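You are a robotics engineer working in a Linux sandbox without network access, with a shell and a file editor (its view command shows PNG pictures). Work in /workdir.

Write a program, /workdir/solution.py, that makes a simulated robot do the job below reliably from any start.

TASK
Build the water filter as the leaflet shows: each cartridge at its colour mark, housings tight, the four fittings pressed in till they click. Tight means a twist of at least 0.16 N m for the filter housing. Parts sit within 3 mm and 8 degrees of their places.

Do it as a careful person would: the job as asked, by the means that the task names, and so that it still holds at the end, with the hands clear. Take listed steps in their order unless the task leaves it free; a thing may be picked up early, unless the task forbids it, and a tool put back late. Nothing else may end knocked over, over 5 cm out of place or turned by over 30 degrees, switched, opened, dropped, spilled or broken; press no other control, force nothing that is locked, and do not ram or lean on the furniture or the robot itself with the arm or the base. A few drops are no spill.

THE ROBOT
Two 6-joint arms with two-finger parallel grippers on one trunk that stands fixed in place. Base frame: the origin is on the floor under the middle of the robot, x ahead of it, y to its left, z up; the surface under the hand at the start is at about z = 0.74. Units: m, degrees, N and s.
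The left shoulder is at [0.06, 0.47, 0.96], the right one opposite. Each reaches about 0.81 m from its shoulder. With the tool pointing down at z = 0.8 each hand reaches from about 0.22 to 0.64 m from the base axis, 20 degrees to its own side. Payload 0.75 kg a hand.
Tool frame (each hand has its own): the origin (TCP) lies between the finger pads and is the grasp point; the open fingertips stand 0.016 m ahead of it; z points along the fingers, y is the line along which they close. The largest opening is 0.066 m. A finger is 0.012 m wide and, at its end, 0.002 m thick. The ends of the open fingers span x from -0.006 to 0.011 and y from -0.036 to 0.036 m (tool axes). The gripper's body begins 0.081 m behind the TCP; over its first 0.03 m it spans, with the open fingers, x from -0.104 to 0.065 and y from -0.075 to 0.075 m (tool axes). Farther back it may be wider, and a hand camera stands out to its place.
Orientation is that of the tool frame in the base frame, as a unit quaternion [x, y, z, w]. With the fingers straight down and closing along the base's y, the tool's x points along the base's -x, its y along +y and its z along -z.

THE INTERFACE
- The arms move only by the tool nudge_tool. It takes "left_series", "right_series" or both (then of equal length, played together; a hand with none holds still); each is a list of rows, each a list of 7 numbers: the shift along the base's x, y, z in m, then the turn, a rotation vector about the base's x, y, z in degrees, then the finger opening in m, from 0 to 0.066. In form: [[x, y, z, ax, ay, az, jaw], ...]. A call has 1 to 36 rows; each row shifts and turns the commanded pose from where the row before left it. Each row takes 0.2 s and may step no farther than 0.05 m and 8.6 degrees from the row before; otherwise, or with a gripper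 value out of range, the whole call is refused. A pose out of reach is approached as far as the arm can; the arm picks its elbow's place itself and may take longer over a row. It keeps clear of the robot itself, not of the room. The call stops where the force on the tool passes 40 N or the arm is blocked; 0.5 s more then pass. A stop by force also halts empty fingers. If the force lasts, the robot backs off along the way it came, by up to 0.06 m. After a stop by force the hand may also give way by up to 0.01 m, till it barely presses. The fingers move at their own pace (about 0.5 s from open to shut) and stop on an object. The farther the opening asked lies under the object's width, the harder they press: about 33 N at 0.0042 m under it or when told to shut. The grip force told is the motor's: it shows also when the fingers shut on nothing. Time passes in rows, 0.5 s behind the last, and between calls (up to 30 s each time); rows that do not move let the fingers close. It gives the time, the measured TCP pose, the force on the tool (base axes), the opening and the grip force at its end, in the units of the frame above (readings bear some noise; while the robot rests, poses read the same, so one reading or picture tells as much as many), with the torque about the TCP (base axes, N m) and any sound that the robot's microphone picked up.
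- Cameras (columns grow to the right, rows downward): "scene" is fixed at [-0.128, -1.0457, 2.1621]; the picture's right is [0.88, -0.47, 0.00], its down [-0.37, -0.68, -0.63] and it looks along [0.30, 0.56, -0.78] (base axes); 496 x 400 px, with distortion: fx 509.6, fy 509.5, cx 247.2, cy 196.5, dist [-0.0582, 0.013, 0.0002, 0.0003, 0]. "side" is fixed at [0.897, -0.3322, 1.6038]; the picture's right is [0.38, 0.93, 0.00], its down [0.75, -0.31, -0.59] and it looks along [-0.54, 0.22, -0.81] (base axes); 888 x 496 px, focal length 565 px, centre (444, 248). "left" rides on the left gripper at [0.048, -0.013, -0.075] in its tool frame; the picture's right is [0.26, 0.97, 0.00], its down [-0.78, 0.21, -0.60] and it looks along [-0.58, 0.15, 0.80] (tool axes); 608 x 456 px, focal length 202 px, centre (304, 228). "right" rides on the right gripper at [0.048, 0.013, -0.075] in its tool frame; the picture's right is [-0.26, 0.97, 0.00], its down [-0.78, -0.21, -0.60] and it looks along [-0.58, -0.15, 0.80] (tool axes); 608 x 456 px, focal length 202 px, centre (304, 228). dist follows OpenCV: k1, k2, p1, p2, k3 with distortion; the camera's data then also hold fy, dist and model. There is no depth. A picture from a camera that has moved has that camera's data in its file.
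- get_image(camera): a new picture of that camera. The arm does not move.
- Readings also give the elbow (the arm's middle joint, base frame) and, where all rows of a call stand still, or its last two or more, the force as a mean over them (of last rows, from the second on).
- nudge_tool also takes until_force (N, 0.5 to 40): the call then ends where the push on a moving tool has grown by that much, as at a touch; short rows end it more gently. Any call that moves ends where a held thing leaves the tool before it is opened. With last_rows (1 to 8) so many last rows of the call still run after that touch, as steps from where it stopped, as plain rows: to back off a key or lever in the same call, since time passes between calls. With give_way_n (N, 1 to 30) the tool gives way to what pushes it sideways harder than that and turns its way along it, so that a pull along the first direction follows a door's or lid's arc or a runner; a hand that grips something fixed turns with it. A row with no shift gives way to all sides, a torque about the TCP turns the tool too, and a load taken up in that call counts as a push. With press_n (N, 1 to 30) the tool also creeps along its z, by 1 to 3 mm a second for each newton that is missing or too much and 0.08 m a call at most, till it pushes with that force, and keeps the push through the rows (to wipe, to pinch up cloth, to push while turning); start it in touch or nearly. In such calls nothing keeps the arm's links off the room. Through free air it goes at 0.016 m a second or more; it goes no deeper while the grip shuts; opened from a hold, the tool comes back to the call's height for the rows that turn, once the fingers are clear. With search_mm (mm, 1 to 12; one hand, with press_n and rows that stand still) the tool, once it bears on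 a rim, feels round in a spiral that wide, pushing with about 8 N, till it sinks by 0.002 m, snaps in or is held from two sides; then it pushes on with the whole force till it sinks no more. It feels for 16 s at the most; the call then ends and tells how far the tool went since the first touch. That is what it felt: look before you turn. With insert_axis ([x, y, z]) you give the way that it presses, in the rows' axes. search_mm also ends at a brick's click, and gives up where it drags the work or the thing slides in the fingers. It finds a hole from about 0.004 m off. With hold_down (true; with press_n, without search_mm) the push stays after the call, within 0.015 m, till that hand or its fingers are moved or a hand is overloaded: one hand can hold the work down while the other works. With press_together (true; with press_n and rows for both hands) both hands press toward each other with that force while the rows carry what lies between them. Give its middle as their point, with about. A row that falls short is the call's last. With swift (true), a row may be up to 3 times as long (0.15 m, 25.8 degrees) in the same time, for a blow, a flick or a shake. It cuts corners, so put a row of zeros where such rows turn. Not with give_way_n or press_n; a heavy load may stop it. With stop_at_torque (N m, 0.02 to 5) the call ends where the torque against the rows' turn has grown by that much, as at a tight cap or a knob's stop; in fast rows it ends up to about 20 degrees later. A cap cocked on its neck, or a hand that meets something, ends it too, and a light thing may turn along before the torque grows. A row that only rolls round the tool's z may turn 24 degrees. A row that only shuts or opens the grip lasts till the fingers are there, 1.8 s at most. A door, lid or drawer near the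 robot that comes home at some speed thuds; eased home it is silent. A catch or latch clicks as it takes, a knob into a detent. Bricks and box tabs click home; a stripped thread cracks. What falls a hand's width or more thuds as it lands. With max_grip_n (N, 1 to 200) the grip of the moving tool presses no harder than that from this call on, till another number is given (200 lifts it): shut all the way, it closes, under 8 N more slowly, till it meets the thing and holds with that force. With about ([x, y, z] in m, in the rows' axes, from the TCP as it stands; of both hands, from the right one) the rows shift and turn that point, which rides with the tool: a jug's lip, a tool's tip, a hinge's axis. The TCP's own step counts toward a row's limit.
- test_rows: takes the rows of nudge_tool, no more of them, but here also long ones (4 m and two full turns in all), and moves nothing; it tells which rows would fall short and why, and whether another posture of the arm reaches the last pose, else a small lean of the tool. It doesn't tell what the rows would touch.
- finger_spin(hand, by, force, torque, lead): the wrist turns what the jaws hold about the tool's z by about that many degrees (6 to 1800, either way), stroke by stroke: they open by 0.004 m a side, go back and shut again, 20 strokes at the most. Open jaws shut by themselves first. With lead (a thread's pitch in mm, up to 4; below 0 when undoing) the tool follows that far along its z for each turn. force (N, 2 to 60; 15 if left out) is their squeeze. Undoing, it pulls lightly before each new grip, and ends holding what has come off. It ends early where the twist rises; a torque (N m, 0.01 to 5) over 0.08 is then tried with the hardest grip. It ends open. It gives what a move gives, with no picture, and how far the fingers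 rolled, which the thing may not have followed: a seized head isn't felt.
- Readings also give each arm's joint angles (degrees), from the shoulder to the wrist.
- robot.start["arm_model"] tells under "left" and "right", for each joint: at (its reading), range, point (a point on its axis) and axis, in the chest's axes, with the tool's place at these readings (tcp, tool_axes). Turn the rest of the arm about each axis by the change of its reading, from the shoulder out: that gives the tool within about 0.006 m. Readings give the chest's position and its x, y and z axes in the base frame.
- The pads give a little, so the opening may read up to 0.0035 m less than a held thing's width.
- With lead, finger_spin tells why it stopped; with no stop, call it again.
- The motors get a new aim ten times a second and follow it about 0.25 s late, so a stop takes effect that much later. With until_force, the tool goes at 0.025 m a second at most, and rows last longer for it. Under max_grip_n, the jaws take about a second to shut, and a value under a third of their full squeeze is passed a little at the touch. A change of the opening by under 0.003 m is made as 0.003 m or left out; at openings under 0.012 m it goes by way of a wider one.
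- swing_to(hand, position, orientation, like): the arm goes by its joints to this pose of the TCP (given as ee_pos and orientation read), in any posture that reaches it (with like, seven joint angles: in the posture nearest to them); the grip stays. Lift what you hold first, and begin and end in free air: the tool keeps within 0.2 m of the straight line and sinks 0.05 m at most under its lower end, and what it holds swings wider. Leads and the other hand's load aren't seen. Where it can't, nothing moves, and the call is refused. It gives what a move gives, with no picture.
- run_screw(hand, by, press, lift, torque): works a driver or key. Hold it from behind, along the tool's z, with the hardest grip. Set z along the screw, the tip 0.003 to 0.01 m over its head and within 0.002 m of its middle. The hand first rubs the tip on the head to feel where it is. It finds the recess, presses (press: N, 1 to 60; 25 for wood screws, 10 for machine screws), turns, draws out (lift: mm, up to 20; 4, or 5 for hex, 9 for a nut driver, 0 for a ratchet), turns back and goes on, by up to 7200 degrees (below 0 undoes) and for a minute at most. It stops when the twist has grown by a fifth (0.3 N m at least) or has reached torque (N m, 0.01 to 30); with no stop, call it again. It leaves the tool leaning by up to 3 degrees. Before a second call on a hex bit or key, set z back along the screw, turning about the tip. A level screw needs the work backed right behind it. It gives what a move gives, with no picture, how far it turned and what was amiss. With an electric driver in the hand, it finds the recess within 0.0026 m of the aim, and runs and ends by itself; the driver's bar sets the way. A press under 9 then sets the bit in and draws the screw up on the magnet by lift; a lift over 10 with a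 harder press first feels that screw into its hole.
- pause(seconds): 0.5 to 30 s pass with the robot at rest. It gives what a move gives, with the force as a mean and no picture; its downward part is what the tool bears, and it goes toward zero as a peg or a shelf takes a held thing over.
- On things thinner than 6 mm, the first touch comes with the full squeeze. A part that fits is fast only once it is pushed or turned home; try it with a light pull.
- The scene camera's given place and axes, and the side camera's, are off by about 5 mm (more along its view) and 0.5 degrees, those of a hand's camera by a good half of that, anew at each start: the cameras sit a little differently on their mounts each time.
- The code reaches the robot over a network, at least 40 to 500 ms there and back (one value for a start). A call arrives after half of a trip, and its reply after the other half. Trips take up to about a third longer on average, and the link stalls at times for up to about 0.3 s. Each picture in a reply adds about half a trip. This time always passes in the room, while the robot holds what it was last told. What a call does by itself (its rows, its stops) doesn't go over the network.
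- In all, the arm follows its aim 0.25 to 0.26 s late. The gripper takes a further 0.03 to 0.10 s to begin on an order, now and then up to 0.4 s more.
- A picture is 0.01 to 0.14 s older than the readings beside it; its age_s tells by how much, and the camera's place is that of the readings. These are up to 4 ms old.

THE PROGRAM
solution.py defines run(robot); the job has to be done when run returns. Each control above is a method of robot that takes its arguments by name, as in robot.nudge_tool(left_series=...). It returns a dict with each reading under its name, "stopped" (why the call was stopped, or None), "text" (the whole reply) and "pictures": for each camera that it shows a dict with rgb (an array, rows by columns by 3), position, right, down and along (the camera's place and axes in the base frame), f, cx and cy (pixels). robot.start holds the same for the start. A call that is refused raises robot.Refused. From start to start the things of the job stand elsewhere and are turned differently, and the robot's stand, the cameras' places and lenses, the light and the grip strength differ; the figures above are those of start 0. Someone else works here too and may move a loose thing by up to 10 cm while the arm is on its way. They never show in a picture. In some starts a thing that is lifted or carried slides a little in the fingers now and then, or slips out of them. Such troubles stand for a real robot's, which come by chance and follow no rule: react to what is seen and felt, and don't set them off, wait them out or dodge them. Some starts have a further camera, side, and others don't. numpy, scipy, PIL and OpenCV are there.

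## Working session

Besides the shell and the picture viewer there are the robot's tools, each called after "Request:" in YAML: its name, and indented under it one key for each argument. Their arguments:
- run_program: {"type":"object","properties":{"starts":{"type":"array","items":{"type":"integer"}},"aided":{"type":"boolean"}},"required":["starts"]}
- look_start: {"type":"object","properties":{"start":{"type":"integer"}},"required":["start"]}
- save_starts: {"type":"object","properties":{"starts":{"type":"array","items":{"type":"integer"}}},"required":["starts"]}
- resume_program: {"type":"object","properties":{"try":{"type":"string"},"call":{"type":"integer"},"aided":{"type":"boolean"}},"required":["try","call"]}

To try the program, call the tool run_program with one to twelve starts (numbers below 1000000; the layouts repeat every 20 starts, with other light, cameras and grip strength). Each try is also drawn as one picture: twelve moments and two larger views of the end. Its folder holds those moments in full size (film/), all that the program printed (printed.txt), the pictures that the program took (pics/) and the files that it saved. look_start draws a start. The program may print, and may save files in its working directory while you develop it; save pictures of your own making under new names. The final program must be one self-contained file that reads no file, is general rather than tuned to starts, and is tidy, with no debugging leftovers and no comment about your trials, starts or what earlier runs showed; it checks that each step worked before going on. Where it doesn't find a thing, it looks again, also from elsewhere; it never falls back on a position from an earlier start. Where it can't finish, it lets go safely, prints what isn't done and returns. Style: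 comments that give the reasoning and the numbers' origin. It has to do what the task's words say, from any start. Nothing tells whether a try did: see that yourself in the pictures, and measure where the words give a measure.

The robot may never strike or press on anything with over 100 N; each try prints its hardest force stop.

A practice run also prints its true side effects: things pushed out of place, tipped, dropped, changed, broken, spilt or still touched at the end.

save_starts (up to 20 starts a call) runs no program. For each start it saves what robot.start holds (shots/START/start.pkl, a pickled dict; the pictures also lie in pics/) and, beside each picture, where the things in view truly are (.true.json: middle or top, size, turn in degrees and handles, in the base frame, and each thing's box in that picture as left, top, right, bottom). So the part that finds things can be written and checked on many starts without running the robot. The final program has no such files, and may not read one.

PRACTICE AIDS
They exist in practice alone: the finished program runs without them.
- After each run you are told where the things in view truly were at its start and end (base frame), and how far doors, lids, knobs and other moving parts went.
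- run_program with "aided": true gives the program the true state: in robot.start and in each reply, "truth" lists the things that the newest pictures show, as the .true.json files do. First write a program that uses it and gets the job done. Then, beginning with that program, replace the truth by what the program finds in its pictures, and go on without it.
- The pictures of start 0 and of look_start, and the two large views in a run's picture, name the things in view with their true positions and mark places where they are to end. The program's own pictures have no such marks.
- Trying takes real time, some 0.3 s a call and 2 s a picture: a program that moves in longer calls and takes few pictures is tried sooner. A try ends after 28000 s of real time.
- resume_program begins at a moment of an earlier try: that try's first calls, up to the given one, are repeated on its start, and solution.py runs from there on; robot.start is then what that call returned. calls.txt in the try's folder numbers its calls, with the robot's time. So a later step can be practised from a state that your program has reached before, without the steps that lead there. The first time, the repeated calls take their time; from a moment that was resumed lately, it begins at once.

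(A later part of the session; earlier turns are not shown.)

```bash
cd /workdir && cat src/c_shapes.py src/d_parts.py
```

```text
# -------------------------------------------------------------------- shapes
# A tint is (log red/green, log blue/green, log brightness) in a picture that is balanced so that the board reads
# GREEN. Means and spreads are from sample pictures under varied light. Chrome mirrors whatever is round it.
GREEN = np.array([0.39, 0.50, 0.36])
TINTS = {'board': ((-0.23, -0.31, -0.95), (0.035, 0.045, 0.35)), 'wood': ((0.19, -0.33, -0.5), (0.05, 0.07, 0.35)),
         'white': ((0.02, -0.08, -0.35), (0.035, 0.07, 0.33)), 'black': ((-0.01, -0.11, -1.75), (0.06, 0.08, 0.45)),
         'orange': ((0.51, -0.84, -0.95), (0.10, 0.16, 0.38)), 'blue': ((-0.42, 0.45, -0.85), (0.13, 0.13, 0.40)),
         'collar': ((-0.16, 0.06, -0.6), (0.06, 0.065, 0.35)), 'clear': ((-0.06, -0.11, -0.6), (0.09, 0.08, 0.27)),
         'brass': ((0.15, -0.8, -1.1), (0.2, 0.22, 0.5)), 'chrome': ((-0.08, -0.22, -0.8), (0.17, 0.14, 0.5)),
         'dial': ((0.0, -0.08, -0.2), (0.09, 0.09, 0.22))}
COLOURS = list(TINTS)
TELLING = np.array([{'chrome': 0.35, 'clear': 0.6}.get(colour, 1) for colour in COLOURS])
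MEANS, SPREADS = np.array(list(TINTS.values()), np.float32).transpose(1, 0, 2)
DIRECTIONS = unit(np.array([p for p in np.ndindex(5, 5, 5) if {0, 4} & set(p)]) - 2.0)
SPOTS = 40


class Piece:
    """A body of revolution with a convex profile: (radius, height) pairs, counter-clockwise."""

    def __init__(self, colour, profile, pose=np.eye(4), sector=(0, 360)):
        self.colour, self.pose, self.sector = COLOURS.index(colour), pose, np.array(sector) * DEG
        self.corners = np.array(profile, float)
        self.sides = np.roll(self.corners, -1, 0) - self.corners
        self.normals = unit(self.sides[:, ::-1] * [1, -1])
        self.real = 2 * self.corners[:, 0] + self.sides[:, 0] > 0            # not the axis itself
        self.paint = np.ptp(self.corners[:, 1]) < 0.5
        self.hull = place(pose) + np.vstack([self.revolve(corner, np.arange(12) * np.pi / 6) for corner in self.corners])

    def distance(self, points):
        local = (points - place(self.pose)) @ self.pose[:3, :3]
        radius = np.hypot(local[..., 0], local[..., 1])
        distance = np.full(radius.shape, -np.inf)
        for normal, corner in zip(self.normals[self.real], self.corners[self.real]):
            np.maximum(distance, normal[0] * radius + (normal[1] * local[..., 2] - normal @ corner), out=distance)
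        return distance

    def revolve(self, pair, angles):
        """A vector given in the profile's plane, at these angles round the axis."""
        return spin(self.pose, np.stack([pair[0] * np.cos(angles), pair[0] * np.sin(angles), pair[1] + 0 * angles], -1))

    def edges(self):
        """What can become an outline: points, tangents, and the normals of the two faces that meet there."""
        for k, (corner, side, normal) in enumerate(zip(self.corners, self.sides, self.normals)):
            angles = np.linspace(*self.sector, int(np.ptp(self.sector) * np.sqrt(corner[0]) * 1.5), endpoint=False)
            if not self.paint or normal[1] > 0.5 or self.normals[k - 1, 1] > 0.5:
                yield (self.revolve(corner, angles), self.revolve((1, 0), angles + np.pi / 2),
                       self.revolve(self.normals[k - 1], angles), self.revolve(normal, angles))
            count = int(abs(side[1]) / 3 * self.real[k])
            angles = np.arange(48) * np.pi / 24
            for share in (np.arange(count) + 0.5) / max(count, 1):
                yield (self.revolve(corner + share * side, angles), self.revolve(unit(side), angles),
                       self.revolve(normal, angles - np.pi / 48), self.revolve(normal, angles + np.pi / 48))

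    def skin(self, spacing):
        """Points on the surface, with their normals scaled by the area that each stands for."""
        for corner, side, normal in zip(self.corners[self.real], self.sides[self.real], self.normals[self.real]):
            rings = int(norm(side) / spacing) + 1
            for k in range(rings):
                point = corner + (k + 0.5) / rings * side
                count = int(np.ptp(self.sector) * point[0] / spacing) + 3
                angles = self.sector[0] + (np.arange(count) + 0.25 + k % 2 / 2) / count * np.ptp(self.sector)
                area = np.ptp(self.sector) * point[0] / count * norm(side) / rings
                yield self.revolve(point, angles), self.revolve(normal, angles) * area


def disc(colour, radius, bottom, top, chamfers=(0, 0), bore=0, **more):
    low, high = chamfers
    profile = [(bore, bottom), (radius - low, bottom), (radius, bottom + low), (radius, top - high),
               (radius - high, top), (bore, top)]
    return Piece(colour, list(dict.fromkeys(profile)), **more)


def bend(colour, radius, points):
    """A tube through points (x, z) of the x-z plane."""
    return [disc(colour, radius, -0.5, np.hypot(x1 - x0, z1 - z0) + 0.5,
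                 pose=shift((x0, 0, z0)) @ turn(Y, np.arctan2(x1 - x0, z1 - z0)))
            for (x0, z0), (x1, z1) in zip(points, points[1:])]


class Shape:
    """A rigid thing made of pieces. A part's z is its axis, and its origin is the end that goes in first."""

    def __init__(self, pieces, spacing=5.0):
        self.pieces = pieces
        self.solid = [piece for piece in pieces if not piece.paint]
        self.opaque = [piece for piece in self.solid if COLOURS[piece.colour] != 'clear']

        def gather(samples):
            rows = [(row[0] + place(piece.pose), *row[1:], np.full(len(row[0]), piece.colour),
                     np.full(len(row[0]), piece.paint)) for piece in pieces for row in samples(piece)]
            return [np.concatenate(column) for column in zip(*rows)]

        self.edges = gather(Piece.edges)
        points, _, first, second = self.edges[:4]
        self.rims = ((np.maximum(np.abs(first[:, 2]), np.abs(second[:, 2])) > 0.99) & (norm(points[:, :2]) > 7)
                     & (self.distance(points + unit(first + second)) > 0.3))
        self.feet = self.edges[0][ConvexHull(self.edges[0]).vertices]
        low, high = self.edges[0].min(0), self.edges[0].max(0)
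        self.middle, self.height = (low + high) / 2, high[2]
        self.radius = norm(self.edges[0] - self.middle).max()
        points, normals, colours, paint = gather(lambda piece: piece.skin(spacing))
        bare = self.distance(points + unit(normals)) > 0.5
        for piece in pieces:
            if piece.paint and np.ptp(piece.sector) > 6:
                bare &= paint | (piece.distance(points) > 0.5)
        self.skin, self.colours, normals = points[bare], colours[bare], normals[bare]
        # The area that each skin point shows towards each direction.
        rays = self.skin[:, None] + DIRECTIONS[:, None, None] * RAY[:, None]
        self.shown = np.maximum(DIRECTIONS @ normals.T, 0) * (self.distance(rays, self.opaque).min(-1) > 0)

    def distance(self, points, pieces=None):
        """A lower bound of the distance from the surface; below zero inside."""
        return np.min([piece.distance(points) for piece in pieces or self.solid], axis=0)

    def outline(self, eye, creases=False):
        """Points, tangents, outward directions and inner colours of the outline as seen from the eye.

        A crease, where two faces in view meet at the rim of an end face, has the colour -1.
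        """
        points, along, first, second, colours, paint = self.edges
        sight = unit(eye - points)
        a, b = dot(first, sight), dot(second, sight)
        crease = creases & ~paint & self.rims & (np.minimum(a, b) > 0.15)
        use = np.where(paint, sight[:, 2] > 0.2, a * b < 0) | crease
        hidden = self.distance(points[use, None] + sight[use, None] * RAY[:, None], self.opaque).min(1) < -0.15
        backed = self.distance(points[use] - sight[use] * 1.5) < -0.15
        use[use] = ~hidden & ((paint | crease)[use] | ~backed)
        outward = first + second
        outward[paint, 2] = 0
        return points[use], along[use], outward[use], np.where(crease, -1, colours)[use]

    @cached_property
    def probes(self):
        """For each direction, spots spread evenly over what is seen from there and a halo round it, with colours."""
        points, colours = [], []
        for direction, shown in zip(DIRECTIONS, self.shown):
            inner = np.searchsorted(np.cumsum(shown), (np.arange(SPOTS) + 0.5) / SPOTS * shown.sum())
            edge, _, outward, colour = self.outline(self.middle + 500 * direction)
            halo = edge + 3.5 * unit(outward - (outward @ direction)[:, None] * direction)
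            free = np.nonzero(self.distance(halo[:, None] + np.arange(-90, 90, 3)[:, None] * direction).min(1) > 1)[0]
            outer = free[np.linspace(0, len(free) - 1, SPOTS // 2).astype(int)]
            points.append(np.r_[self.skin[inner], halo[outer]])
            colours.append(np.r_[self.colours[inner], colour[outer]])
        return np.array(points), np.array(colours)
# ----------------------------------------------------------------- the parts
OPEN = 66.0
# The hand as balls (x, y, z, radius) in the tool frame, from its outline in the other hand's pictures. A
# finger's y counts from its inner face. The bulky balls include some 5 mm to spare.
FINGER = np.array([(x, y, z, r) for z, y, r, xs in (
    (15, 1, 1, (-0.5, 4, 8.5)), (9, 2.3, 2.3, (-2.5, 3, 8)), (1, 4, 4, (-3, 2, 7)), (-9, 6.5, 6, (-5, 1, 7)),
    (-22, 10, 9, (-7, 6)), (-40, 14.5, 12.5, (-11, 10)), (-62, 18, 15, (-16, 10))) for x in xs])
PALM = np.array([(x, y, -97, 27) for x in (-10, 3) for y in (-58, -30, 0, 30, 58)]
                + [(-50, 0, -108, 36), (-80, 0, -108, 34), (0, 0, -140, 42), (0, 0, -195, 44)])
PAD = np.array([3.0, 0, 0])                                            # the pads' centre line passes here
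FINGERTIP = np.array([3.4, 0, 16])
TURNS = turn(Z, np.arange(24) * 15 * DEG)
SIDEWAYS, UPSIDE_DOWN = turn(Y, np.pi / 2), turn(Y, np.pi)


def hand_balls(tools, jaw, side=0):
    """Centres and radii of the balls for tool poses and jaw openings. The camera sits off to one side."""
    balls = np.vstack([FINGER, FINGER * [1, -1, 1, 1], PALM, (46, -13 * side, -83, 25)])
    opening = np.r_[[0.5] * len(FINGER), [-0.5] * len(FINGER), [0] * (len(PALM) + 1)]
    centres = balls[:, :3] + np.multiply.outer(jaw, opening[:, None] * Y)
    return carry(tools, centres), balls[:, 3]


class Kind:
    """A kind of part: its shape, the poses it can rest in, and a table of the ways to take it.

    Grasps are tool poses in the part's frame; those that differ only by the part's symmetry share a row.
    """

    def __init__(self, name, shape, rests, symmetry=TURNS, holders=()):
        self.name, self.shape, self.rests, self.symmetry, self.holders = name, shape, rests, symmetry, holders
        self.rows = []
        # Points that tell two poses apart: the ends of the axis, and one beside it unless the part is round.
        self.round = norm(shape.middle[:2]) < 1
        self.marks = np.array([0 * Z, shape.height * Z, shape.middle * [2.5, 2.5, 1]])

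    def add(self, rows):
        """Rows are (grasp, width, opening, way back till the fingers are clear, cost)."""
        self.rows += rows
        grasps, self.width, self.jaw, self.back, self.cost = map(np.array, zip(*self.rows))
        self.grasps = self.symmetry @ grasps[:, None]
        return self

    def handle(self, width, frame, half, heights, depths, turns=TURNS[:1], weight=0.0, cost=0.0):
        """Adds grasps across a stretch of a frame's z: at these heights, so far towards the fingertips, at any lean.

        A short line of contact costs more, and so does a heavy part's lever: either lets it pivot in the pads.
        """
        stretch = carry(frame, np.linspace(-half, half, 41)[:, None] * Z)
        rows = []
        for height, depth, lean, azimuth in product(heights, depths, range(0, 360, 15), turns):
            grasp = frame @ shift(height * Z) @ azimuth @ turn(Y, lean * DEG) @ shift(-PAD - depth * Z)
            x, _, z = carry(invert(grasp), stretch).T
            touch = (z < 15.5) & (z > -14) & (x < 10) & (x > np.maximum(-2 - (15 - z) / 3, -7))
            length = touch.mean() * 2 * half
            if length > min(7, half):
                lever = norm(stretch[touch].mean(0) - self.shape.middle)
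                back = np.clip(22 - carry(invert(grasp), self.shape.skin)[:, 2].min(), 35, 75)
                rows.append((grasp, width, min(width + 14, OPEN), back,
                             cost + (10 / length) ** 2 + weight * ((lever / 20) ** 2 + depth / 9) + (depth / 13) ** 6))
        grasps, _, jaw, back, _ = map(np.array, zip(*rows))
        fits = np.ones(len(rows), bool)
        for share, opening, room in ((0, width, -0.7), (0, jaw, 2), (0.25, jaw, 2), (0.5, jaw, 2), (0.75, jaw, 2)):
            centres, radii = hand_balls(grasps @ shift(-share * back[:, None] * Z), opening)
            fits &= (self.shape.distance(centres) - radii).min(1) > room
        return self.add([row for row, good in zip(rows, fits) if good])


def wall_grasp(lean, side):
    """A seal is pinched by the upper 4.5 mm of its wall, so that the rest can go over a neck.

    It centres itself on the pinch, which lies towards the lower corner of a leaning fingertip.
    """
    corner = 5 * np.sin(lean * DEG)
    tip = shift((0.85 * corner, 25.7 * side, 3.5 + abs(corner))) @ turn(Y, np.pi - lean * DEG)
    return tip @ shift(-FINGERTIP), 4, 12, 35, 0


# Sizes are from the outlines in close pictures. A rest comes with the cost of leaving the part so, or None.
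# A holder is a hole for a stem: x, y, the height of the tip in it, and of its rim. A socket's catch holds a stem up.
PLUG_HOLDERS = [(0, y, 0, 10.4) for y in (190, 255.5, 321)]
FITTING_HOLDERS = [(10, -195.5, 0, 16), (45, -290, 0, 16)] + [(*SOCKETS[name], 33, 47.6) for name in ('elbow', 'meter')]
SPOUT_HOLDERS = [(190, -305, 0, 16), (*SOCKETS['spout'], 33, 47)]
UPRIGHT, PORT = TURNS[0], shift(31 * Z) @ SIDEWAYS

SEAL = Kind('seal', Shape([disc('black', 28, 0, 8, bore=24)]), [(UPRIGHT, 0)])
SEAL.add([wall_grasp(lean, side) for lean in range(-60, 61, 15) for side in (1, -1)])

CARTRIDGES = [Kind(colour + ' cartridge', Shape([disc(colour, 19, 0, 84, (1.5, 1.5), 6.2)], 8),
                   [(UPRIGHT, 0), (SIDEWAYS, None)], np.concatenate([TURNS, shift(84 * Z) @ UPSIDE_DOWN @ TURNS])
                   ).handle(38, shift(42 * Z), 40, (0, 12, 24), (0, 9), weight=0.6) for colour in ('white', 'black', 'orange')]

PLUG = Kind('plug', Shape([disc('blue', 5.8, 0, 13, (1.2, 0)), disc('blue', 13, 12, 24, (0, 1.5))], 4),
            [(UPRIGHT, 4), (UPSIDE_DOWN, 0), (SIDEWAYS, 3), (turn(Y, 56 * DEG), None)], holders=PLUG_HOLDERS)
PLUG.handle(26, shift(17.3 * Z), 5.3, (0,), (3, 9)).handle(26, shift(17.3 * Z), 5.3, (-2,), (12.5,))
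PLUG.handle(11.6, shift(6.5 * Z), 5.5, (-2,), (12,), cost=1)

HOUSING = Kind('housing', Shape([disc('collar', 28, 0, 16, bore=26), disc('clear', 26, 16, 98, (0, 4))], 8),
               [(UPRIGHT, 0), (UPSIDE_DOWN, None), (turn(Y, 91.3 * DEG), 8)])
HOUSING.handle(52, shift(55 * Z), 39, (-19, -7, 5, 17, 27), (0, 9), weight=0.6)

ELBOW = Kind('elbow', Shape([disc('white', 3.8, 0, 17, (1, 0)), disc('white', 8, 16, 41, (0, 2.3)),
                             disc('white', 8, 0, 22, (0, 1.3), pose=PORT), disc('blue', 6, 21, 25, pose=PORT)], 3.5),
             [(SIDEWAYS @ TURNS[6], 0), (SIDEWAYS @ TURNS[18], 0), (UPRIGHT, None)], TURNS[:1], FITTING_HOLDERS)
# The fingertips stay 3 mm above the elbow's shoulder, or they would shut on the socket under it.
ELBOW.handle(16, shift(27.5 * Z), 11.5, (2,), (8, 11), TURNS[::12])
ELBOW.handle(33, shift((8.5, 0, 31)), 6, (0,), (6, 10, 12.5), TURNS[6::12])
ELBOW.handle(16, PORT @ shift(15 * Z), 7, (2,), (11,), TURNS[5:8], cost=2).handle(7.6, shift(8 * Z), 7, (-1,), (11,), TURNS, cost=2)

METER = Kind('meter', Shape([disc('brass', 3.8, 0, 17, (1.2, 0)), disc('chrome', 6, 16, 22), disc('chrome', 15, 21, 34),
                             disc('chrome', 16, 33.5, 36, (0, 1)), disc('dial', 14.2, 36, 36.1)], 3.5),
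             [(UPRIGHT, 10), (UPSIDE_DOWN, 0), (SIDEWAYS, 4)], TURNS[:1], FITTING_HOLDERS)
METER.handle(32, shift(28.5 * Z), 7.5, (0,), (3, 10), TURNS).handle(7.6, shift(8 * Z), 7, (-1,), (10,), TURNS[::2], cost=2)

WHEEL = Kind('handwheel', Shape([disc('black', 15, 0, 20, (0, 3.3)), disc('blue', 6, 20, 20.1)], 4),
             [(UPRIGHT, 0), (UPSIDE_DOWN, 0), (SIDEWAYS, 4)])
WHEEL.handle(30, shift(8.5 * Z), 8.5, (3,), (7, 11))

ARCH = [(0, 38), (0, 112), (2.2, 123), (8.4, 132), (17.6, 138.3), (31.5, 141), (45.4, 138.3), (54.6, 132), (60.8, 123), (63, 106)]
SPOUT = Kind('spout', Shape([disc('chrome', 5.3, 0, 17, (1, 0)), disc('chrome', 9, 16, 42, (0, 4))] + bend('chrome', 5, ARCH), 6),
             [(UPRIGHT, None), (SIDEWAYS @ TURNS[6], 12), (SIDEWAYS @ TURNS[18], 12)], TURNS[:1], SPOUT_HOLDERS)
# Chrome slides in the pads at about the force that clicks it in, so the spout is held just above its shoulder.
# The fingertips flex and squeeze a thin tube out; they are only used where the ground leaves no choice.
SPOUT.handle(10, shift(77 * Z), 35, (-20,), (3,), TURNS).handle(10, shift(77 * Z), 35, (-20,), (10,), TURNS, cost=5)
FITTINGS = ELBOW, METER, SPOUT, WHEEL


class Thing:
    def __init__(self, shape, pose):
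        self.shape, self.pose = shape, pose

    @property
    def middle(self):
        return carry(self.pose, self.shape.middle)


class Part(Thing):
    def __init__(self, kind, pose):
        super().__init__(kind.shape, pose)
        self.kind, self.spread, self.quality = kind, np.eye(6), -1.0
        self.lost = self.verified = self.fitted = False
        self.misses = 0                                                 # how often it was not where it seemed to be
        self.oriented = kind not in (METER, SPOUT)                      # their turn takes a look from above
        self.turned, self.tight = 0.0, kind is not HOUSING              # how far a housing is screwed on


def fixtures():
    """What stands on the manifold, and what on the board."""
    def upright(at, *pieces):
        return Thing(Shape(pieces, 20), shift((*at[:2], 0)))
    return ([upright(at, disc('white', 23, DECK, NECK_TOP, bore=19.8), disc('white', 5.8, DECK, 58)) for at in NECKS]
            + [upright(SOCKETS[name], disc('white', radius, DECK, 47.5, bore=radius - 5))
               for name, radius in (('elbow', 9.1), ('meter', 9.1), ('spout', 10.5))]
            + [upright(SOCKETS['wheel'], disc('white', 12, DECK, 40), disc('brass', 4, 39, 53))],
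            [upright(at, disc('board', 26, 0, 10)) for at in SEALS]
            + [upright(at, disc('board', 12.5 if at in PLUG_HOLDERS else 11, 0, at[3], bore=6))
               for at in PLUG_HOLDERS + FITTING_HOLDERS + SPOUT_HOLDERS if not at[2]])


def slab(points, corners, radius, top):
    """A lower bound of the distance from a block with round corners."""
    low, high = np.array(corners)
    x, y = (np.abs(points[..., k] - (low[k] + high[k]) / 2) - (high[k] - low[k]) / 2 + radius for k in (0, 1))
    side = np.hypot(np.maximum(x, 0), np.maximum(y, 0)) + np.minimum(np.maximum(x, y), 0) - radius
    return np.maximum(side, points[..., 2] - top)


class World:
    """Everything that a hand or a part can run into, in the work frame."""

    def __init__(self, stand):
        self.stand, self.parts, self.rng = stand, [], np.random.default_rng(0)
        self.riders, self.stands = fixtures()
        self.fixtures = self.riders + self.stands
        self.manifold, self.slip, self.slip_spread = np.eye(4), np.zeros(3), np.zeros((3, 3))
        self.jolt(0.1)
        self.leaflet = shift((330, -12, TABLE)) @ turn(Y, LEAFLET[2])      # its lower edge's middle, till it is seen

    def slide(self, slip):
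        """Gives the manifold, with all that is fitted to it, another shift (x, y) and turn."""
        pose = shift((*slip[:2], 0)) @ about(PIVOT, Z, slip[2])
        for thing in self.riders + [part for part in self.parts if part.fitted]:
            thing.pose = pose @ invert(self.manifold) @ thing.pose
        self.manifold, self.slip = pose, slip

    def jolt(self, by):
        """The manifold may have slipped by about so much."""
        self.slip_spread = self.slip_spread + np.diag([by, by, by / 120]) ** 2

    def loosen(self, point):
        """After a pop: the fitting next to this point has come out of its catch."""
        fittings = [part for part in self.parts if part.fitted and part.kind in FITTINGS]
        if fittings:
            min(fittings, key=lambda part: part.shape.distance(carry(invert(part.pose), point[None]))[0]).fitted = False

    def block(self, points, top=DECK):
        return slab(carry(invert(self.manifold), points), MANIFOLD, 24.5, top)

    def floor(self, points):
        """The height of what lies under points: table, board, a seal's pedestal or the manifold."""
        pedestal = np.min([norm((points - at)[..., :2]) for at in SEALS], axis=0) < 26
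        return np.select([self.block(points, np.inf) < 0, pedestal, slab(points, BOARD, 0, np.inf) < 0], [DECK, 10, 0], TABLE)

    def ground(self, points):
        """Table, board, manifold, the robot's bench, the leaflet that leans back behind the manifold, the wall."""
        x, y, z = np.moveaxis(points, -1, 0)
        bench = np.maximum(x - self.stand[0, 3] - 195, z - self.stand[2, 3] - 835)
        behind, across, up = np.moveaxis(carry(invert(self.leaflet), points), -1, 0)
        leaflet = np.max([-behind, np.abs(across) - LEAFLET[0] / 2, up - LEAFLET[1]], axis=0) - 1
        return np.min([z - TABLE, slab(points, BOARD, 0, 0), self.block(points), bench, leaflet, 700 - y], axis=0)

    def distance(self, points, radii=0.0, without=(), limit=20.0, ground=0.0):
        """How far balls are from everything, up to the limit. The ground counts as so much farther off."""
        radii = np.broadcast_to(radii, points.shape[:-1]).ravel()
        flat = points.reshape(-1, 3)
        gap = np.minimum(self.ground(flat) - radii + ground, limit)
        low = np.nonzero(flat[:, 2] - radii < 200 + limit)[0]
        x, y = flat[low, 0], flat[low, 1]
        reach = radii[low] + limit
        for thing in self.fixtures + self.parts:
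            if thing not in without:
                middle = thing.middle
                near = low[(x - middle[0]) ** 2 + (y - middle[1]) ** 2 < (reach + thing.shape.radius) ** 2]
                near = near[flat[near, 2] - radii[near] < middle[2] + thing.shape.radius + limit]
                if len(near):
                    gap[near] = np.minimum(gap[near], thing.shape.distance(carry(invert(thing.pose), flat[near])) - radii[near])
        return gap.reshape(points.shape[:-1])
```

```bash
cd /workdir && cat src/e_arm.py src/h_skills.py
```

```text
# ------------------------------------------------------------------ the arms
SIDES = {'left': 1, 'right': -1}
# The hand cameras in their tool frames, as the readings have them.
MOUNTS = {'left': axes((0.2569, 0.9664, -0.0005), (-0.7753, 0.2058, -0.597), (-0.5769, 0.1538, 0.8022), (48.5, -13.0, -74.0)),
          'right': axes((-0.256, 0.9667, -0.0005), (-0.7754, -0.2055, -0.5971), (-0.5773, -0.1525, 0.8022), (48.1, 12.8, -74.6))}
# What may be wrong in the readings, as standard deviations: six joint zeros, the camera's place and turn on
# its mount, the shoulder's place (with the first guess of the board's) and its tilt.
ERRORS = np.r_[np.array([2, 1, 1, 3, 2.5, 3]) * DEG, [4] * 3, [0.3 * DEG] * 3, 12, 12, 5, [0.6 * DEG] * 2]
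# What that model leaves unexplained in one picture's camera pose.
JITTER = np.diag(np.r_[[0.35] * 3, [0.07 * DEG] * 3] ** 2)
# From readings at rest: each joint hangs behind its aim by so much per mm of gravity's lever, and friction holds
# it back by its play whichever way it moves. On top of that every move ends with a random scatter.
DROOP = np.array([0, 2.26, 2.0, 2.35, 1.8, -1.1]) * DEG / 1000
PLAY = np.array([0.27, 0.7, 0.44, 0.12, 0.1, 0.28]) * DEG
SCATTER = np.diag(np.r_[[0.6] * 3, [0.14 * DEG] * 3] ** 2)
# Torque per lag of each joint, from the force readings when pressing on the board (N m per degree).
STIFFNESS = np.array([1.1, 4.2, 3.8, 0.8, 1.65, 0.5]) / DEG
# Edges of a finger's outline in the tool frame, y counted from its inner face: two ends and the outward direction.
FINGER_EDGES = np.array([[(7.4, 0.06, 16.31), (1.0, -0.12, 15.91), (0, -0.3, 1)],
                         [(-2.6, 0.29, 12.75), (-15.48, 3.82, -23.72), (-1, -1, 0)],
                         [(9.06, 3.79, 12.51), (14.97, 16.24, -16.5), (1, 0.3, 0.3)]])


class Arm:
    """One arm: its calibration against the board, and motion that allows for the joints' friction."""

    def __init__(self, robot, name, world):
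        self.robot, self.name, self.world, self.stand = robot, name, world, world.stand
        point = np.array(robot.start['arm_model'][name]['point'][1])
        self.shoulder = shift(np.round(1000 * (point + robot.start['chest position'])))
        self.errors, self.spread = np.zeros(len(ERRORS)), np.diag(ERRORS ** 2)
        self.sights, self.finger_sights, self.gain = [], [], np.ones(3)
        self.jaw, self.rows = OPEN, []
        self.part = self.row = self.taken = self.held = None
        self.take(robot.start)
        self.lead = np.r_[np.zeros(6), PLAY]                            # learnt offsets and plays
        self.lead_spread = np.diag(np.r_[[0.03 * DEG] * 6, 0.2 * PLAY] ** 2)
        self.reset_aim()

    # -- where things truly are
    def base(self, errors=None):
        errors = self.errors if errors is None else errors
        return self.stand @ self.shoulder @ shift(errors[12:15]) @ turn(np.r_[errors[15:17], 0])

    def tool(self, q=None):
        return self.base() @ forward((self.q if q is None else q) + self.errors[:6])

    def mount(self, errors=None):
        return moved(MOUNTS[self.name], (self.errors if errors is None else errors)[6:12])

    def camera(self, q, errors):
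        return self.base(errors) @ forward(q + errors[:6]) @ self.mount(errors)

    def joints(self, tool):
        return wrap(inverse(invert(self.base()) @ tool) - self.errors[:6])

    def clearance(self, tools, jaw, without, limit):
        """The room round hand and forearm. A fingertip may come nearer to the ground than to other things."""
        centres, radii = hand_balls(tools, jaw, SIDES[self.name])
        elbow, wrist, _ = links(np.nan_to_num(inverse(invert(self.base()) @ tools)))
        forearm = place(wrist)[:, None] + np.array([0.2, 0.4, 0.6])[:, None] * place(elbow - wrist)[:, None]
        centres, radii = np.concatenate([centres, carry(self.base(), forearm)], 1), np.r_[radii, 45, 45, 45]
        low = self.world.ground(centres[:, radii < 3]) - radii[radii < 3]
        return np.where(low.min(1) > 0.7, self.world.distance(centres, radii, without, limit, ground=3).min(1), low.min(1))

    def camera_slope(self, q):
        pose = self.camera(q, self.errors)
        nudges = np.diag(ERRORS * 1e-3)
        return pose, np.array([difference(self.camera(q, self.errors + d), pose) / d.sum() for d in nudges]).T

    def look(self):
        """A picture whose camera is placed by the fixed edges in it; it also refines the calibration."""
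        picture = self.robot.get_image(camera=self.name)['pictures'][self.name]
        q = inverse(invert(self.shoulder) @ camera_pose(picture) @ invert(MOUNTS[self.name]))
        pose, slope = self.camera_slope(q)
        view = View(picture, pose)
        centres, radii = hand_balls(pose @ invert(self.mount()), self.width)
        view.fingers = centres[:2 * len(FINGER)], radii[:2 * len(FINGER)]
        spread = slope @ self.spread @ slope.T + JITTER
        world, slip = self.world, self.world.slip
        doubt = view.focal[0] * np.sqrt(np.trace(spread[3:, 3:])
                                        + (np.trace(spread[:3, :3]) + np.trace(world.slip_spread)) / 200 ** 2)    # pixels
        stages = [(40, (5, 3, 2), 6000), (12, (3, 2, 1.5), 500), (5, (1.5, 1), 0)]
        information, view.share = register(view, world, spread, stages[0 if doubt > 6 else 1 if doubt > 2 else 2:])
        if view.share > 0.3:
            firm = np.linalg.inv(world.slip_spread)
            own = np.linalg.inv(information + block_diag(1e-9 * np.eye(6), firm))[:6, :6]
            world.slip_spread = np.linalg.inv(information + block_diag(np.linalg.inv(spread), firm))[6:, 6:]
            self.sights.append((q, view.pose, np.linalg.inv(own + JITTER), slope))
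            self.calibrate()
        else:
            view.move(pose)
            world.slide(slip)
        self.take(self.reply)
        self.gain = balance(view, world, self.gain)
        return view

    def sight_fingers(self, view):
        """Finds the camera's place on its mount from the outline of the empty fingers."""
        share = np.linspace(0, 1, 9)[:, None]
        points, along, outward = (np.vstack(column) for column in zip(*[
            ((a + (b - a) * share + self.width / 2 * Y) * flip, (b - a + 0 * share) * flip, (out + 0 * share) * flip)
            for a, b, out in FINGER_EDGES for flip in ((1, 1, 1), (1, -1, 1))]))
        kept, view.pose = view.pose, self.mount()
        spread = self.spread[6:12, 6:12] + JITTER
        for span, widths, tries in ((30, (4, 2), 3000), (6, (2, 1), 0), (4, (1,), 0)):
            pixels, normal, gain = view.across(points, along, outward)
            steps, colours = profiles(view.image, pixels, normal, span)
            grey = np.sqrt(colours.mean(2))
            dark = np.roll(grey, 5, axis=1) < 0.55
            found, weight = peaks(steps, dark * 2 * gaussian_filter1d(grey, 1.5, axis=1, order=1) / 0.03)
            jacobian = -np.c_[gain, np.cross(points - view.eye, gain)]
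            _, x, information, matched = align(found, weight, jacobian, difference(self.mount(), view.pose),
                                               spread, widths, tries)
            view.pose = moved(view.pose, x)
        if matched.mean() > 0.5:
            self.finger_sights.append((difference(view.pose, MOUNTS[self.name]), information / 2))
            self.calibrate()
        view.pose = kept

    def calibrate(self):
        """Fits the errors to all sights; one that disagrees with the rest loses its weight."""
        self.sights = self.sights[:12] + self.sights[12:][-40:]
        q, poses, weights, slopes = (np.array(column) for column in zip(*self.sights))
        for step in range(4):
            information, pull = np.diag(ERRORS ** -2.0), -self.errors / ERRORS ** 2
            for mount, weight in self.finger_sights:
                information[6:12, 6:12] += weight
                pull[6:12] += weight @ (mount - self.errors[6:12])
            miss = difference(poses, self.camera(q, self.errors))
            trust = 1 / (1 + min(step, 1) * np.einsum('ni,nij,nj->n', miss, weights, miss) / 25)
            weighted = np.swapaxes(slopes, 1, 2) @ weights * trust[:, None, None]
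            self.spread = np.linalg.inv(information + (weighted @ slopes).sum(0))
            self.errors = self.errors + self.spread @ (pull + np.einsum('nij,nj->i', weighted, miss))

    # -- motion
    def take(self, reply):
        """Keeps this arm's readings."""
        pose = shift(1000 * np.array(reply[self.name + '_ee_pos']))
        pose[:3, :3] = Rotation.from_quat(reply[self.name + '_orientation']).as_matrix()
        self.q = inverse(invert(self.shoulder) @ pose)
        self.width = 1000 * reply[self.name + '_grip_width']
        self.twist = reply[self.name + '_wrist_torque'][2]
        self.reply = reply
        if self.part:
            self.part.pose = self.tool() @ self.held

    @staticmethod
    def lead_terms(q, way):
        """The droop, and what the plays are multiplied by. The shoulder's friction grows with its load."""
        elbow, wrist, tool = (pose[..., :3, :] for pose in links(q))
        hand = place(tool) - place(wrist)
        levers = np.stack([np.cross(axis, lever)[..., 2] for axis, lever in (
            (Z, hand), (elbow[..., 1], place(wrist)), (elbow[..., 1], place(wrist) - place(elbow)),
            (elbow[..., 2], hand), (wrist[..., 1], hand), (tool[..., 2], 100 * tool[..., 0]))], -1)
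        return DROOP * levers, way * np.where(np.arange(6) == 1, 0.15 + np.abs(levers) / 590, 1)

    def aim_for(self, q, way):
        droop, friction = self.lead_terms(q, way)
        return q + droop + self.lead[:6] + friction * self.lead[6:]

    def reset_aim(self):
        """Rows only add to the robot's commanded pose; this makes it known without moving the arm."""
        self.aim = forward(self.aim_for(self.q, 0))
        pose = self.shoulder @ self.aim
        self.take(self.robot.swing_to(hand=self.name, position=(place(pose) / 1000).tolist(),
                                      orientation=Rotation.from_matrix(pose[:3, :3]).as_quat().tolist(),
                                      like=self.reply[self.name + '_joint angles']))

    def queue(self, aims):
        """Adds rows that command these joint aims to those that wait to be sent."""
        units = np.repeat([1000, DEG], 3)
        for pose in forward(np.array(aims)):
            step = difference(pose, self.aim)
            for goal in between(self.aim, pose, int(max(norm(step[:3]) / 49, norm(step[3:]) / (8.5 * DEG))) + 1):
                row = (difference(goal, self.aim) / units).round(4)     # as the robot will round it
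                self.rows.append([*row.tolist(), round(self.jaw / 1000, 4)])
                self.aim = moved(self.aim, row * units)

    def send(self, may_stop=False, **options):
        """Runs the rows that wait. Gives whether they were stopped, which is trouble unless it is looked for."""
        rows, self.rows = self.rows, []
        for k in range(0, len(rows), 36):
            self.take(self.robot.nudge_tool(**{self.name + '_series': rows[k:k + 36]}, **options))
            if 'snap' in str(self.reply.get('heard')) and self.part and self.part.kind in FITTINGS:
                self.part.fitted = True
            if 'pop' in str(self.reply.get('heard')):
                self.world.loosen(place(self.tool()))
            stopped = self.reply['stopped'] or next((key for key in self.reply if 'out of reach' in key), None)
            if stopped:
                self.reset_aim()
                if not may_stop:
                    raise Trouble(f'the {self.name} arm stopped: {stopped}')
                return True
        return False

    def follow(self, path, pace=1.0, rest=3, free=True, bend=0, **options):
        """Runs through joint positions at so much of the top speed. Each aim leads its joint by the friction."""
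        path = np.vstack([self.q, path])
        if np.isnan(path).any():
            raise Trouble(f'out of the {self.name} arm\'s reach')
        poses = forward(path)
        steps = difference(poses[1:], poses[:-1])
        cost = np.max([norm(steps[:, :3]) / 42, norm(steps[:, 3:]) / (7.5 * DEG),
                       np.abs(np.diff(path, axis=0)).max(1) / (10 * DEG)], axis=0) / pace + 1e-6
        clock = np.r_[0, np.cumsum(cost)]
        # The waist overshoots after a sudden stop, so the speed falls off over the last rows.
        for count in range(1, 999):
            speed = np.minimum(np.minimum((np.arange(count) + 1) / 2, 1), 0.07 * 2.0 ** np.minimum(np.arange(count)[::-1], 9) / pace)
            if speed.sum() >= clock[-1]:
                break
        marks = np.r_[0, np.cumsum(speed)] / speed.sum() * clock[-1]
        path = np.stack([np.interp(marks, clock, joint) for joint in path.T], -1)
        ways, reach, turned = [np.zeros(6)], path[0], path[0]
        for q in path[1:]:
            going = np.abs(q - reach) > 0.03 * DEG
            ways.append(np.where(going, np.sign(q - reach), ways[-1]))
            turned = np.where(ways[-1] == ways[-2], turned, reach)
            reach = np.where(going, q, reach)
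        ways[0] = ways[1]                                              # the first row only takes up the play
        aims = self.aim_for(path, np.array(ways)) + bend
        self.queue([*aims] + [aims[-1]] * rest)
        stopped = self.send(**options)
        if free and rest >= 2:
            self.learn_lead(ways[-1], np.abs(reach - turned) > 0.8 * DEG)
        return stopped

    def learn_lead(self, way, went):
        """A Kalman step for the joints that have moved clearly one way."""
        scatter = np.linalg.inv(jacobian(self.q))[went]
        terms = np.c_[np.eye(6), np.diag(self.lead_terms(self.q, way)[1])][went]
        surprise = wrap(inverse(self.aim) - self.aim_for(self.q, way))[went]
        self.lead_spread[:6, :6] += (0.008 * DEG) ** 2 * np.eye(6)
        doubt = np.linalg.inv(terms @ self.lead_spread @ terms.T + scatter @ SCATTER @ scatter.T
                              + (0.04 * DEG) ** 2 * np.eye(went.sum()))
        if surprise @ doubt @ surprise < 40:                            # else the hand has touched something
            gain = self.lead_spread @ terms.T @ doubt
            self.lead = self.lead + gain @ surprise
            self.lead_spread = self.lead_spread - gain @ terms @ self.lead_spread

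    def line(self, tool, pace=0.3, **options):
        """Moves the tool straight to a pose."""
        step = difference(tool, self.tool())
        count = int(max(norm(step[:3]) / 5, norm(step[3:]) / (3 * DEG))) + 1
        return self.follow(self.joints(between(self.tool(), tool, count)), pace, **options)

    def settle(self, tool, within, weights=(1, 1, 0.4)):
        """Moves again while the scatter leaves a miss; its upright part matters less."""
        for _ in range(3):
            if norm((place(tool) - place(self.tool())) * weights) > within:
                self.line(tool, rest=2)

    def relax(self):
        """The next move first takes away what the aims push with."""
        self.queue([self.aim_for(self.q, 0)] * 2)

    def bend(self, force, point, twist=(0, 0, 0)):
        """How far the aims must lead the joints for the hand to push with this force (N) at this point."""
        moment = np.cross(point - place(self.tool()), force) / 1000 + twist
        wrench = spin(invert(self.base()), np.array([force / 1000, moment])).ravel()
        return wrench @ jacobian(self.q) / STIFFNESS

    def grip(self, jaw):
        """The next move first brings the fingers to this opening; they may begin 0.4 s late."""
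        self.jaw = float(np.clip(jaw, 0, OPEN))
        self.queue([inverse(self.aim)] * 3)

    def holds(self, width):
        """Whether the fingers have shut on something of this width; the pads give by up to 3.5 mm."""
        return max(width - 5, 1.5) < self.width < width + 2.5

    def hold(self, part):
        """From now on the part goes with the hand: as it was taken, till a picture tells better."""
        self.part = part
        self.taken = self.held = invert(self.tool()) @ part.pose

    def slid(self, pose):
        """The held part turns out to be here. The spout's round tube may then have rolled in the pads, too."""
        self.part.pose = pose
        self.part.oriented &= self.part.kind is not SPOUT
        self.hold(self.part)

    def regard(self, turned):
        """Counts the held part as so turned in its own frame."""
        self.taken, self.held = self.taken @ turned, self.held @ turned
        self.take(self.reply)
# -------------------------------------------------------------------- skills
# Where a part that has met a rim is tried next (mm): the fits have about 1 mm of play; the aim mostly errs by as much.
TAPS = [(0, 0, 0)] + [spin(turn(Z, k * 137.5 * DEG), 1.05 * np.sqrt(k) * X) for k in range(20)]
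# A housing stands on its thread 9 mm above the seal and is home after three turns.
THREAD, HOME = 9.0, 1080 * DEG


def travel(arm, tool):
    arm.follow(*way(arm.world, arm, arm.joints(tool)))


def aim(arm, spot, height=0.0, offset=0.0):
    """The tool pose that puts the held part so far above a spot."""
    return shift(height * Z + offset) @ spot.pose @ invert(arm.held)


def above(part, spot):
    return (place(part.pose) - place(spot.pose))[2]


def push(arm, tool, force, aside=0.0, **options):
    """Moves the held part to where it may touch, bearing down on it with this force, and perhaps aside."""
    arm.world.jolt(0.15)
    return arm.line(tool, 0.15, rest=2, free=False, bend=arm.bend(aside - force * Z, place(arm.part.pose)), **options)


def inspect(arm):
    """Finds how the part sits in the fingers: about as it was taken, or slipped."""
    part, world = arm.part, arm.world
    if not arm.holds(part.kind.width[arm.row]):
        raise Trouble(f'the {part.kind.name} slipped out of the fingers')
    view = arm.look()
    pads, taken = arm.tool() @ shift(PAD + 10 * Z), arm.tool() @ arm.taken
    give = doubt(pads, taken, (0.5, 0.3, 0.5), (0.7, 1, 0.7))
    if part.kind is SEAL:                                               # it droops from the pinch
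        pinch = axes(np.cross(pads[:3, 1], taken[:3, 2]), pads[:3, 1], taken[:3, 2], place(pads))
        give = doubt(pinch, taken, (2, 0.3, 0.6), (2.5, 2, 2))
    # It may have slid down between the pads by up to some 25 mm. A free fit gains about 0.1 by chance.
    slid = shift(np.arange(0, 25, 8)[:, None] * (pads[2, 1] * pads[:3, 1] - Z)) @ taken
    fits = [fit(world, [view], part, taken, give, (2.5, 1.2))]
    fits += [fit(world, [view], part, pose, doubt(pads, pose, (2.5, 0.5, 2.5), (2, 7, 2)), (6, 2.5, 1.2)) for pose in slid]
    shares, poses, _ = map(np.array, zip(*fits))
    scores = shares + 0.3 * colour_score([Evidence(view, world, part)], part.shape, poses)
    if scores.max() > scores[0] + 0.13 and shares[scores.argmax()] > 0.28:
        arm.slid(poses[scores.argmax()])
    elif shares[0] > 0.25 and part.kind is not SPOUT:                   # too little of the spout is in view for fine work
        part.pose, arm.held = poses[0], invert(arm.tool()) @ poses[0]
    if part.kind is METER:
        arm.regard(read_dial(world, [view], part))


def let_go(arm, jaw, back):
    """Opens the fingers and draws them back."""
    arm.relax()
    arm.part = None
    arm.grip(jaw)
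    tools = arm.tool() @ shift(-np.linspace(back, 0, 6)[:, None] * Z)
    arm.line(tools[np.argmax(slack(arm.joints(tools)) > -4 * DEG)], 0.5, rest=2)


def insert(arm, spot):
    """Lowers the held part into its fit. Where it stays on the rim it is lifted and tried a little aside."""
    for count, offset in enumerate(TAPS):
        arm.line(aim(arm, spot, spot.depth + 2.5, offset), rest=2)
        if count % 4 == 1:
            arm.world.jolt(0.5)
            inspect(arm)
        arm.settle(aim(arm, spot, spot.depth + 2.5, offset), 0.8)
        push(arm, aim(arm, spot, max(spot.depth - 7, 0), offset), 1.5)
        height = above(arm.part, spot) - spot.depth
        if height > 4:                                                  # an early touch: it has slid down in the fingers
            arm.slid(shift(-height * Z) @ arm.part.pose)
            break
        if height < -3:
            inspect(arm)
            if above(arm.part, spot) < spot.depth - 2.5 and norm(place(arm.part.pose - spot.pose)[:2]) < 6.5:
                return
    arm.line(aim(arm, spot, spot.lift))
    raise Trouble(f'the {arm.part.kind.name} does not go in')


def lower(arm, spot):
    """Puts the held part down on the board or into a loose fit."""
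    if spot.depth:
        insert(arm, spot)
    if above(arm.part, spot) > 1.5:
        push(arm, aim(arm, spot), 1)


def press(arm, spot):
    """Pushes a fitting home, harder and harder till it clicks; that takes 12 to 18 N."""
    insert(arm, spot)
    for force in (5, 12, 18, 24, 30, 36):
        if push(arm, aim(arm, spot), force, may_stop=True) or arm.part.fitted:
            return


def hook(arm, spot):
    """Puts a seal over its neck like a tyre: the far side first, drawn against the neck, then the pinched side."""
    def at(out, height, tilt):
        return spot.tipped(aim(arm, spot), out, height, tilt)

    tilt = next((tilt for tilt in (18, 15) if slack(arm.joints(at(4, 15, tilt))) > -3 * DEG), spot.tilt)
    for deeper in range(3):
        arm.line(at(4, 15, tilt), rest=2)
        inspect(arm)
        arm.settle(at(4, 15, tilt), 1)
        push(arm, at(4, 0.135 * tilt - deeper, tilt), 0)                # two thirds of the far half are below the rim
        pull = 1.5 * place(at(0, 0, 0) - at(1, 0, 0))
        push(arm, at(0, -1.5, tilt), 2.5, pull)                         # the rim centres the flanks
        if norm(place(arm.tool() - at(0, 0, tilt))[:2]) < 5:            # else the pull has found no hold
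            push(arm, at(0, -4, 0), 2, pull)
            return
    raise Trouble('the seal does not go over the neck')


def tamp(arm, seat):
    """A seal can cock on its way down; the fingertips, astride the neck, push it on. Gives whether they got down."""
    tool = shift(place(seat.pose) + 12 * Z - carry(arm.tool(), FINGERTIP)) @ arm.tool()
    arm.grip(51)
    arm.line(shift(22 * Z) @ tool, rest=2)
    arm.settle(shift(22 * Z) @ tool, 1)
    arm.world.jolt(0.5)
    arm.line(tool, 0.15, rest=2, free=False, bend=arm.bend(-5 * Z, place(seat.pose)))
    down = place(arm.tool() - tool)[2] < 2
    arm.line(shift(45 * Z) @ tool, rest=2)
    return down


def sweep(arm, seat, grasp, to, turned, pace, **options):
    """Turns the hand round a housing's axis to an azimuth; clockwise it sinks with the thread. Gives the angle gone."""
    def azimuth():
        return heading(invert(seat.pose) @ arm.tool() @ invert(grasp))

    start = azimuth()
    angles = np.linspace(start, to, int(abs(to - start) / (3 * DEG)) + 2)[1:]
    heights = THREAD * np.maximum(1 - (turned + np.maximum(start - angles, 0)) / HOME, 0)
    arm.follow(arm.joints(shift(heights[:, None] * Z) @ seat.pose @ turn(Z, angles) @ grasp), pace, free=False, **options)
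    return start - azimuth()
```

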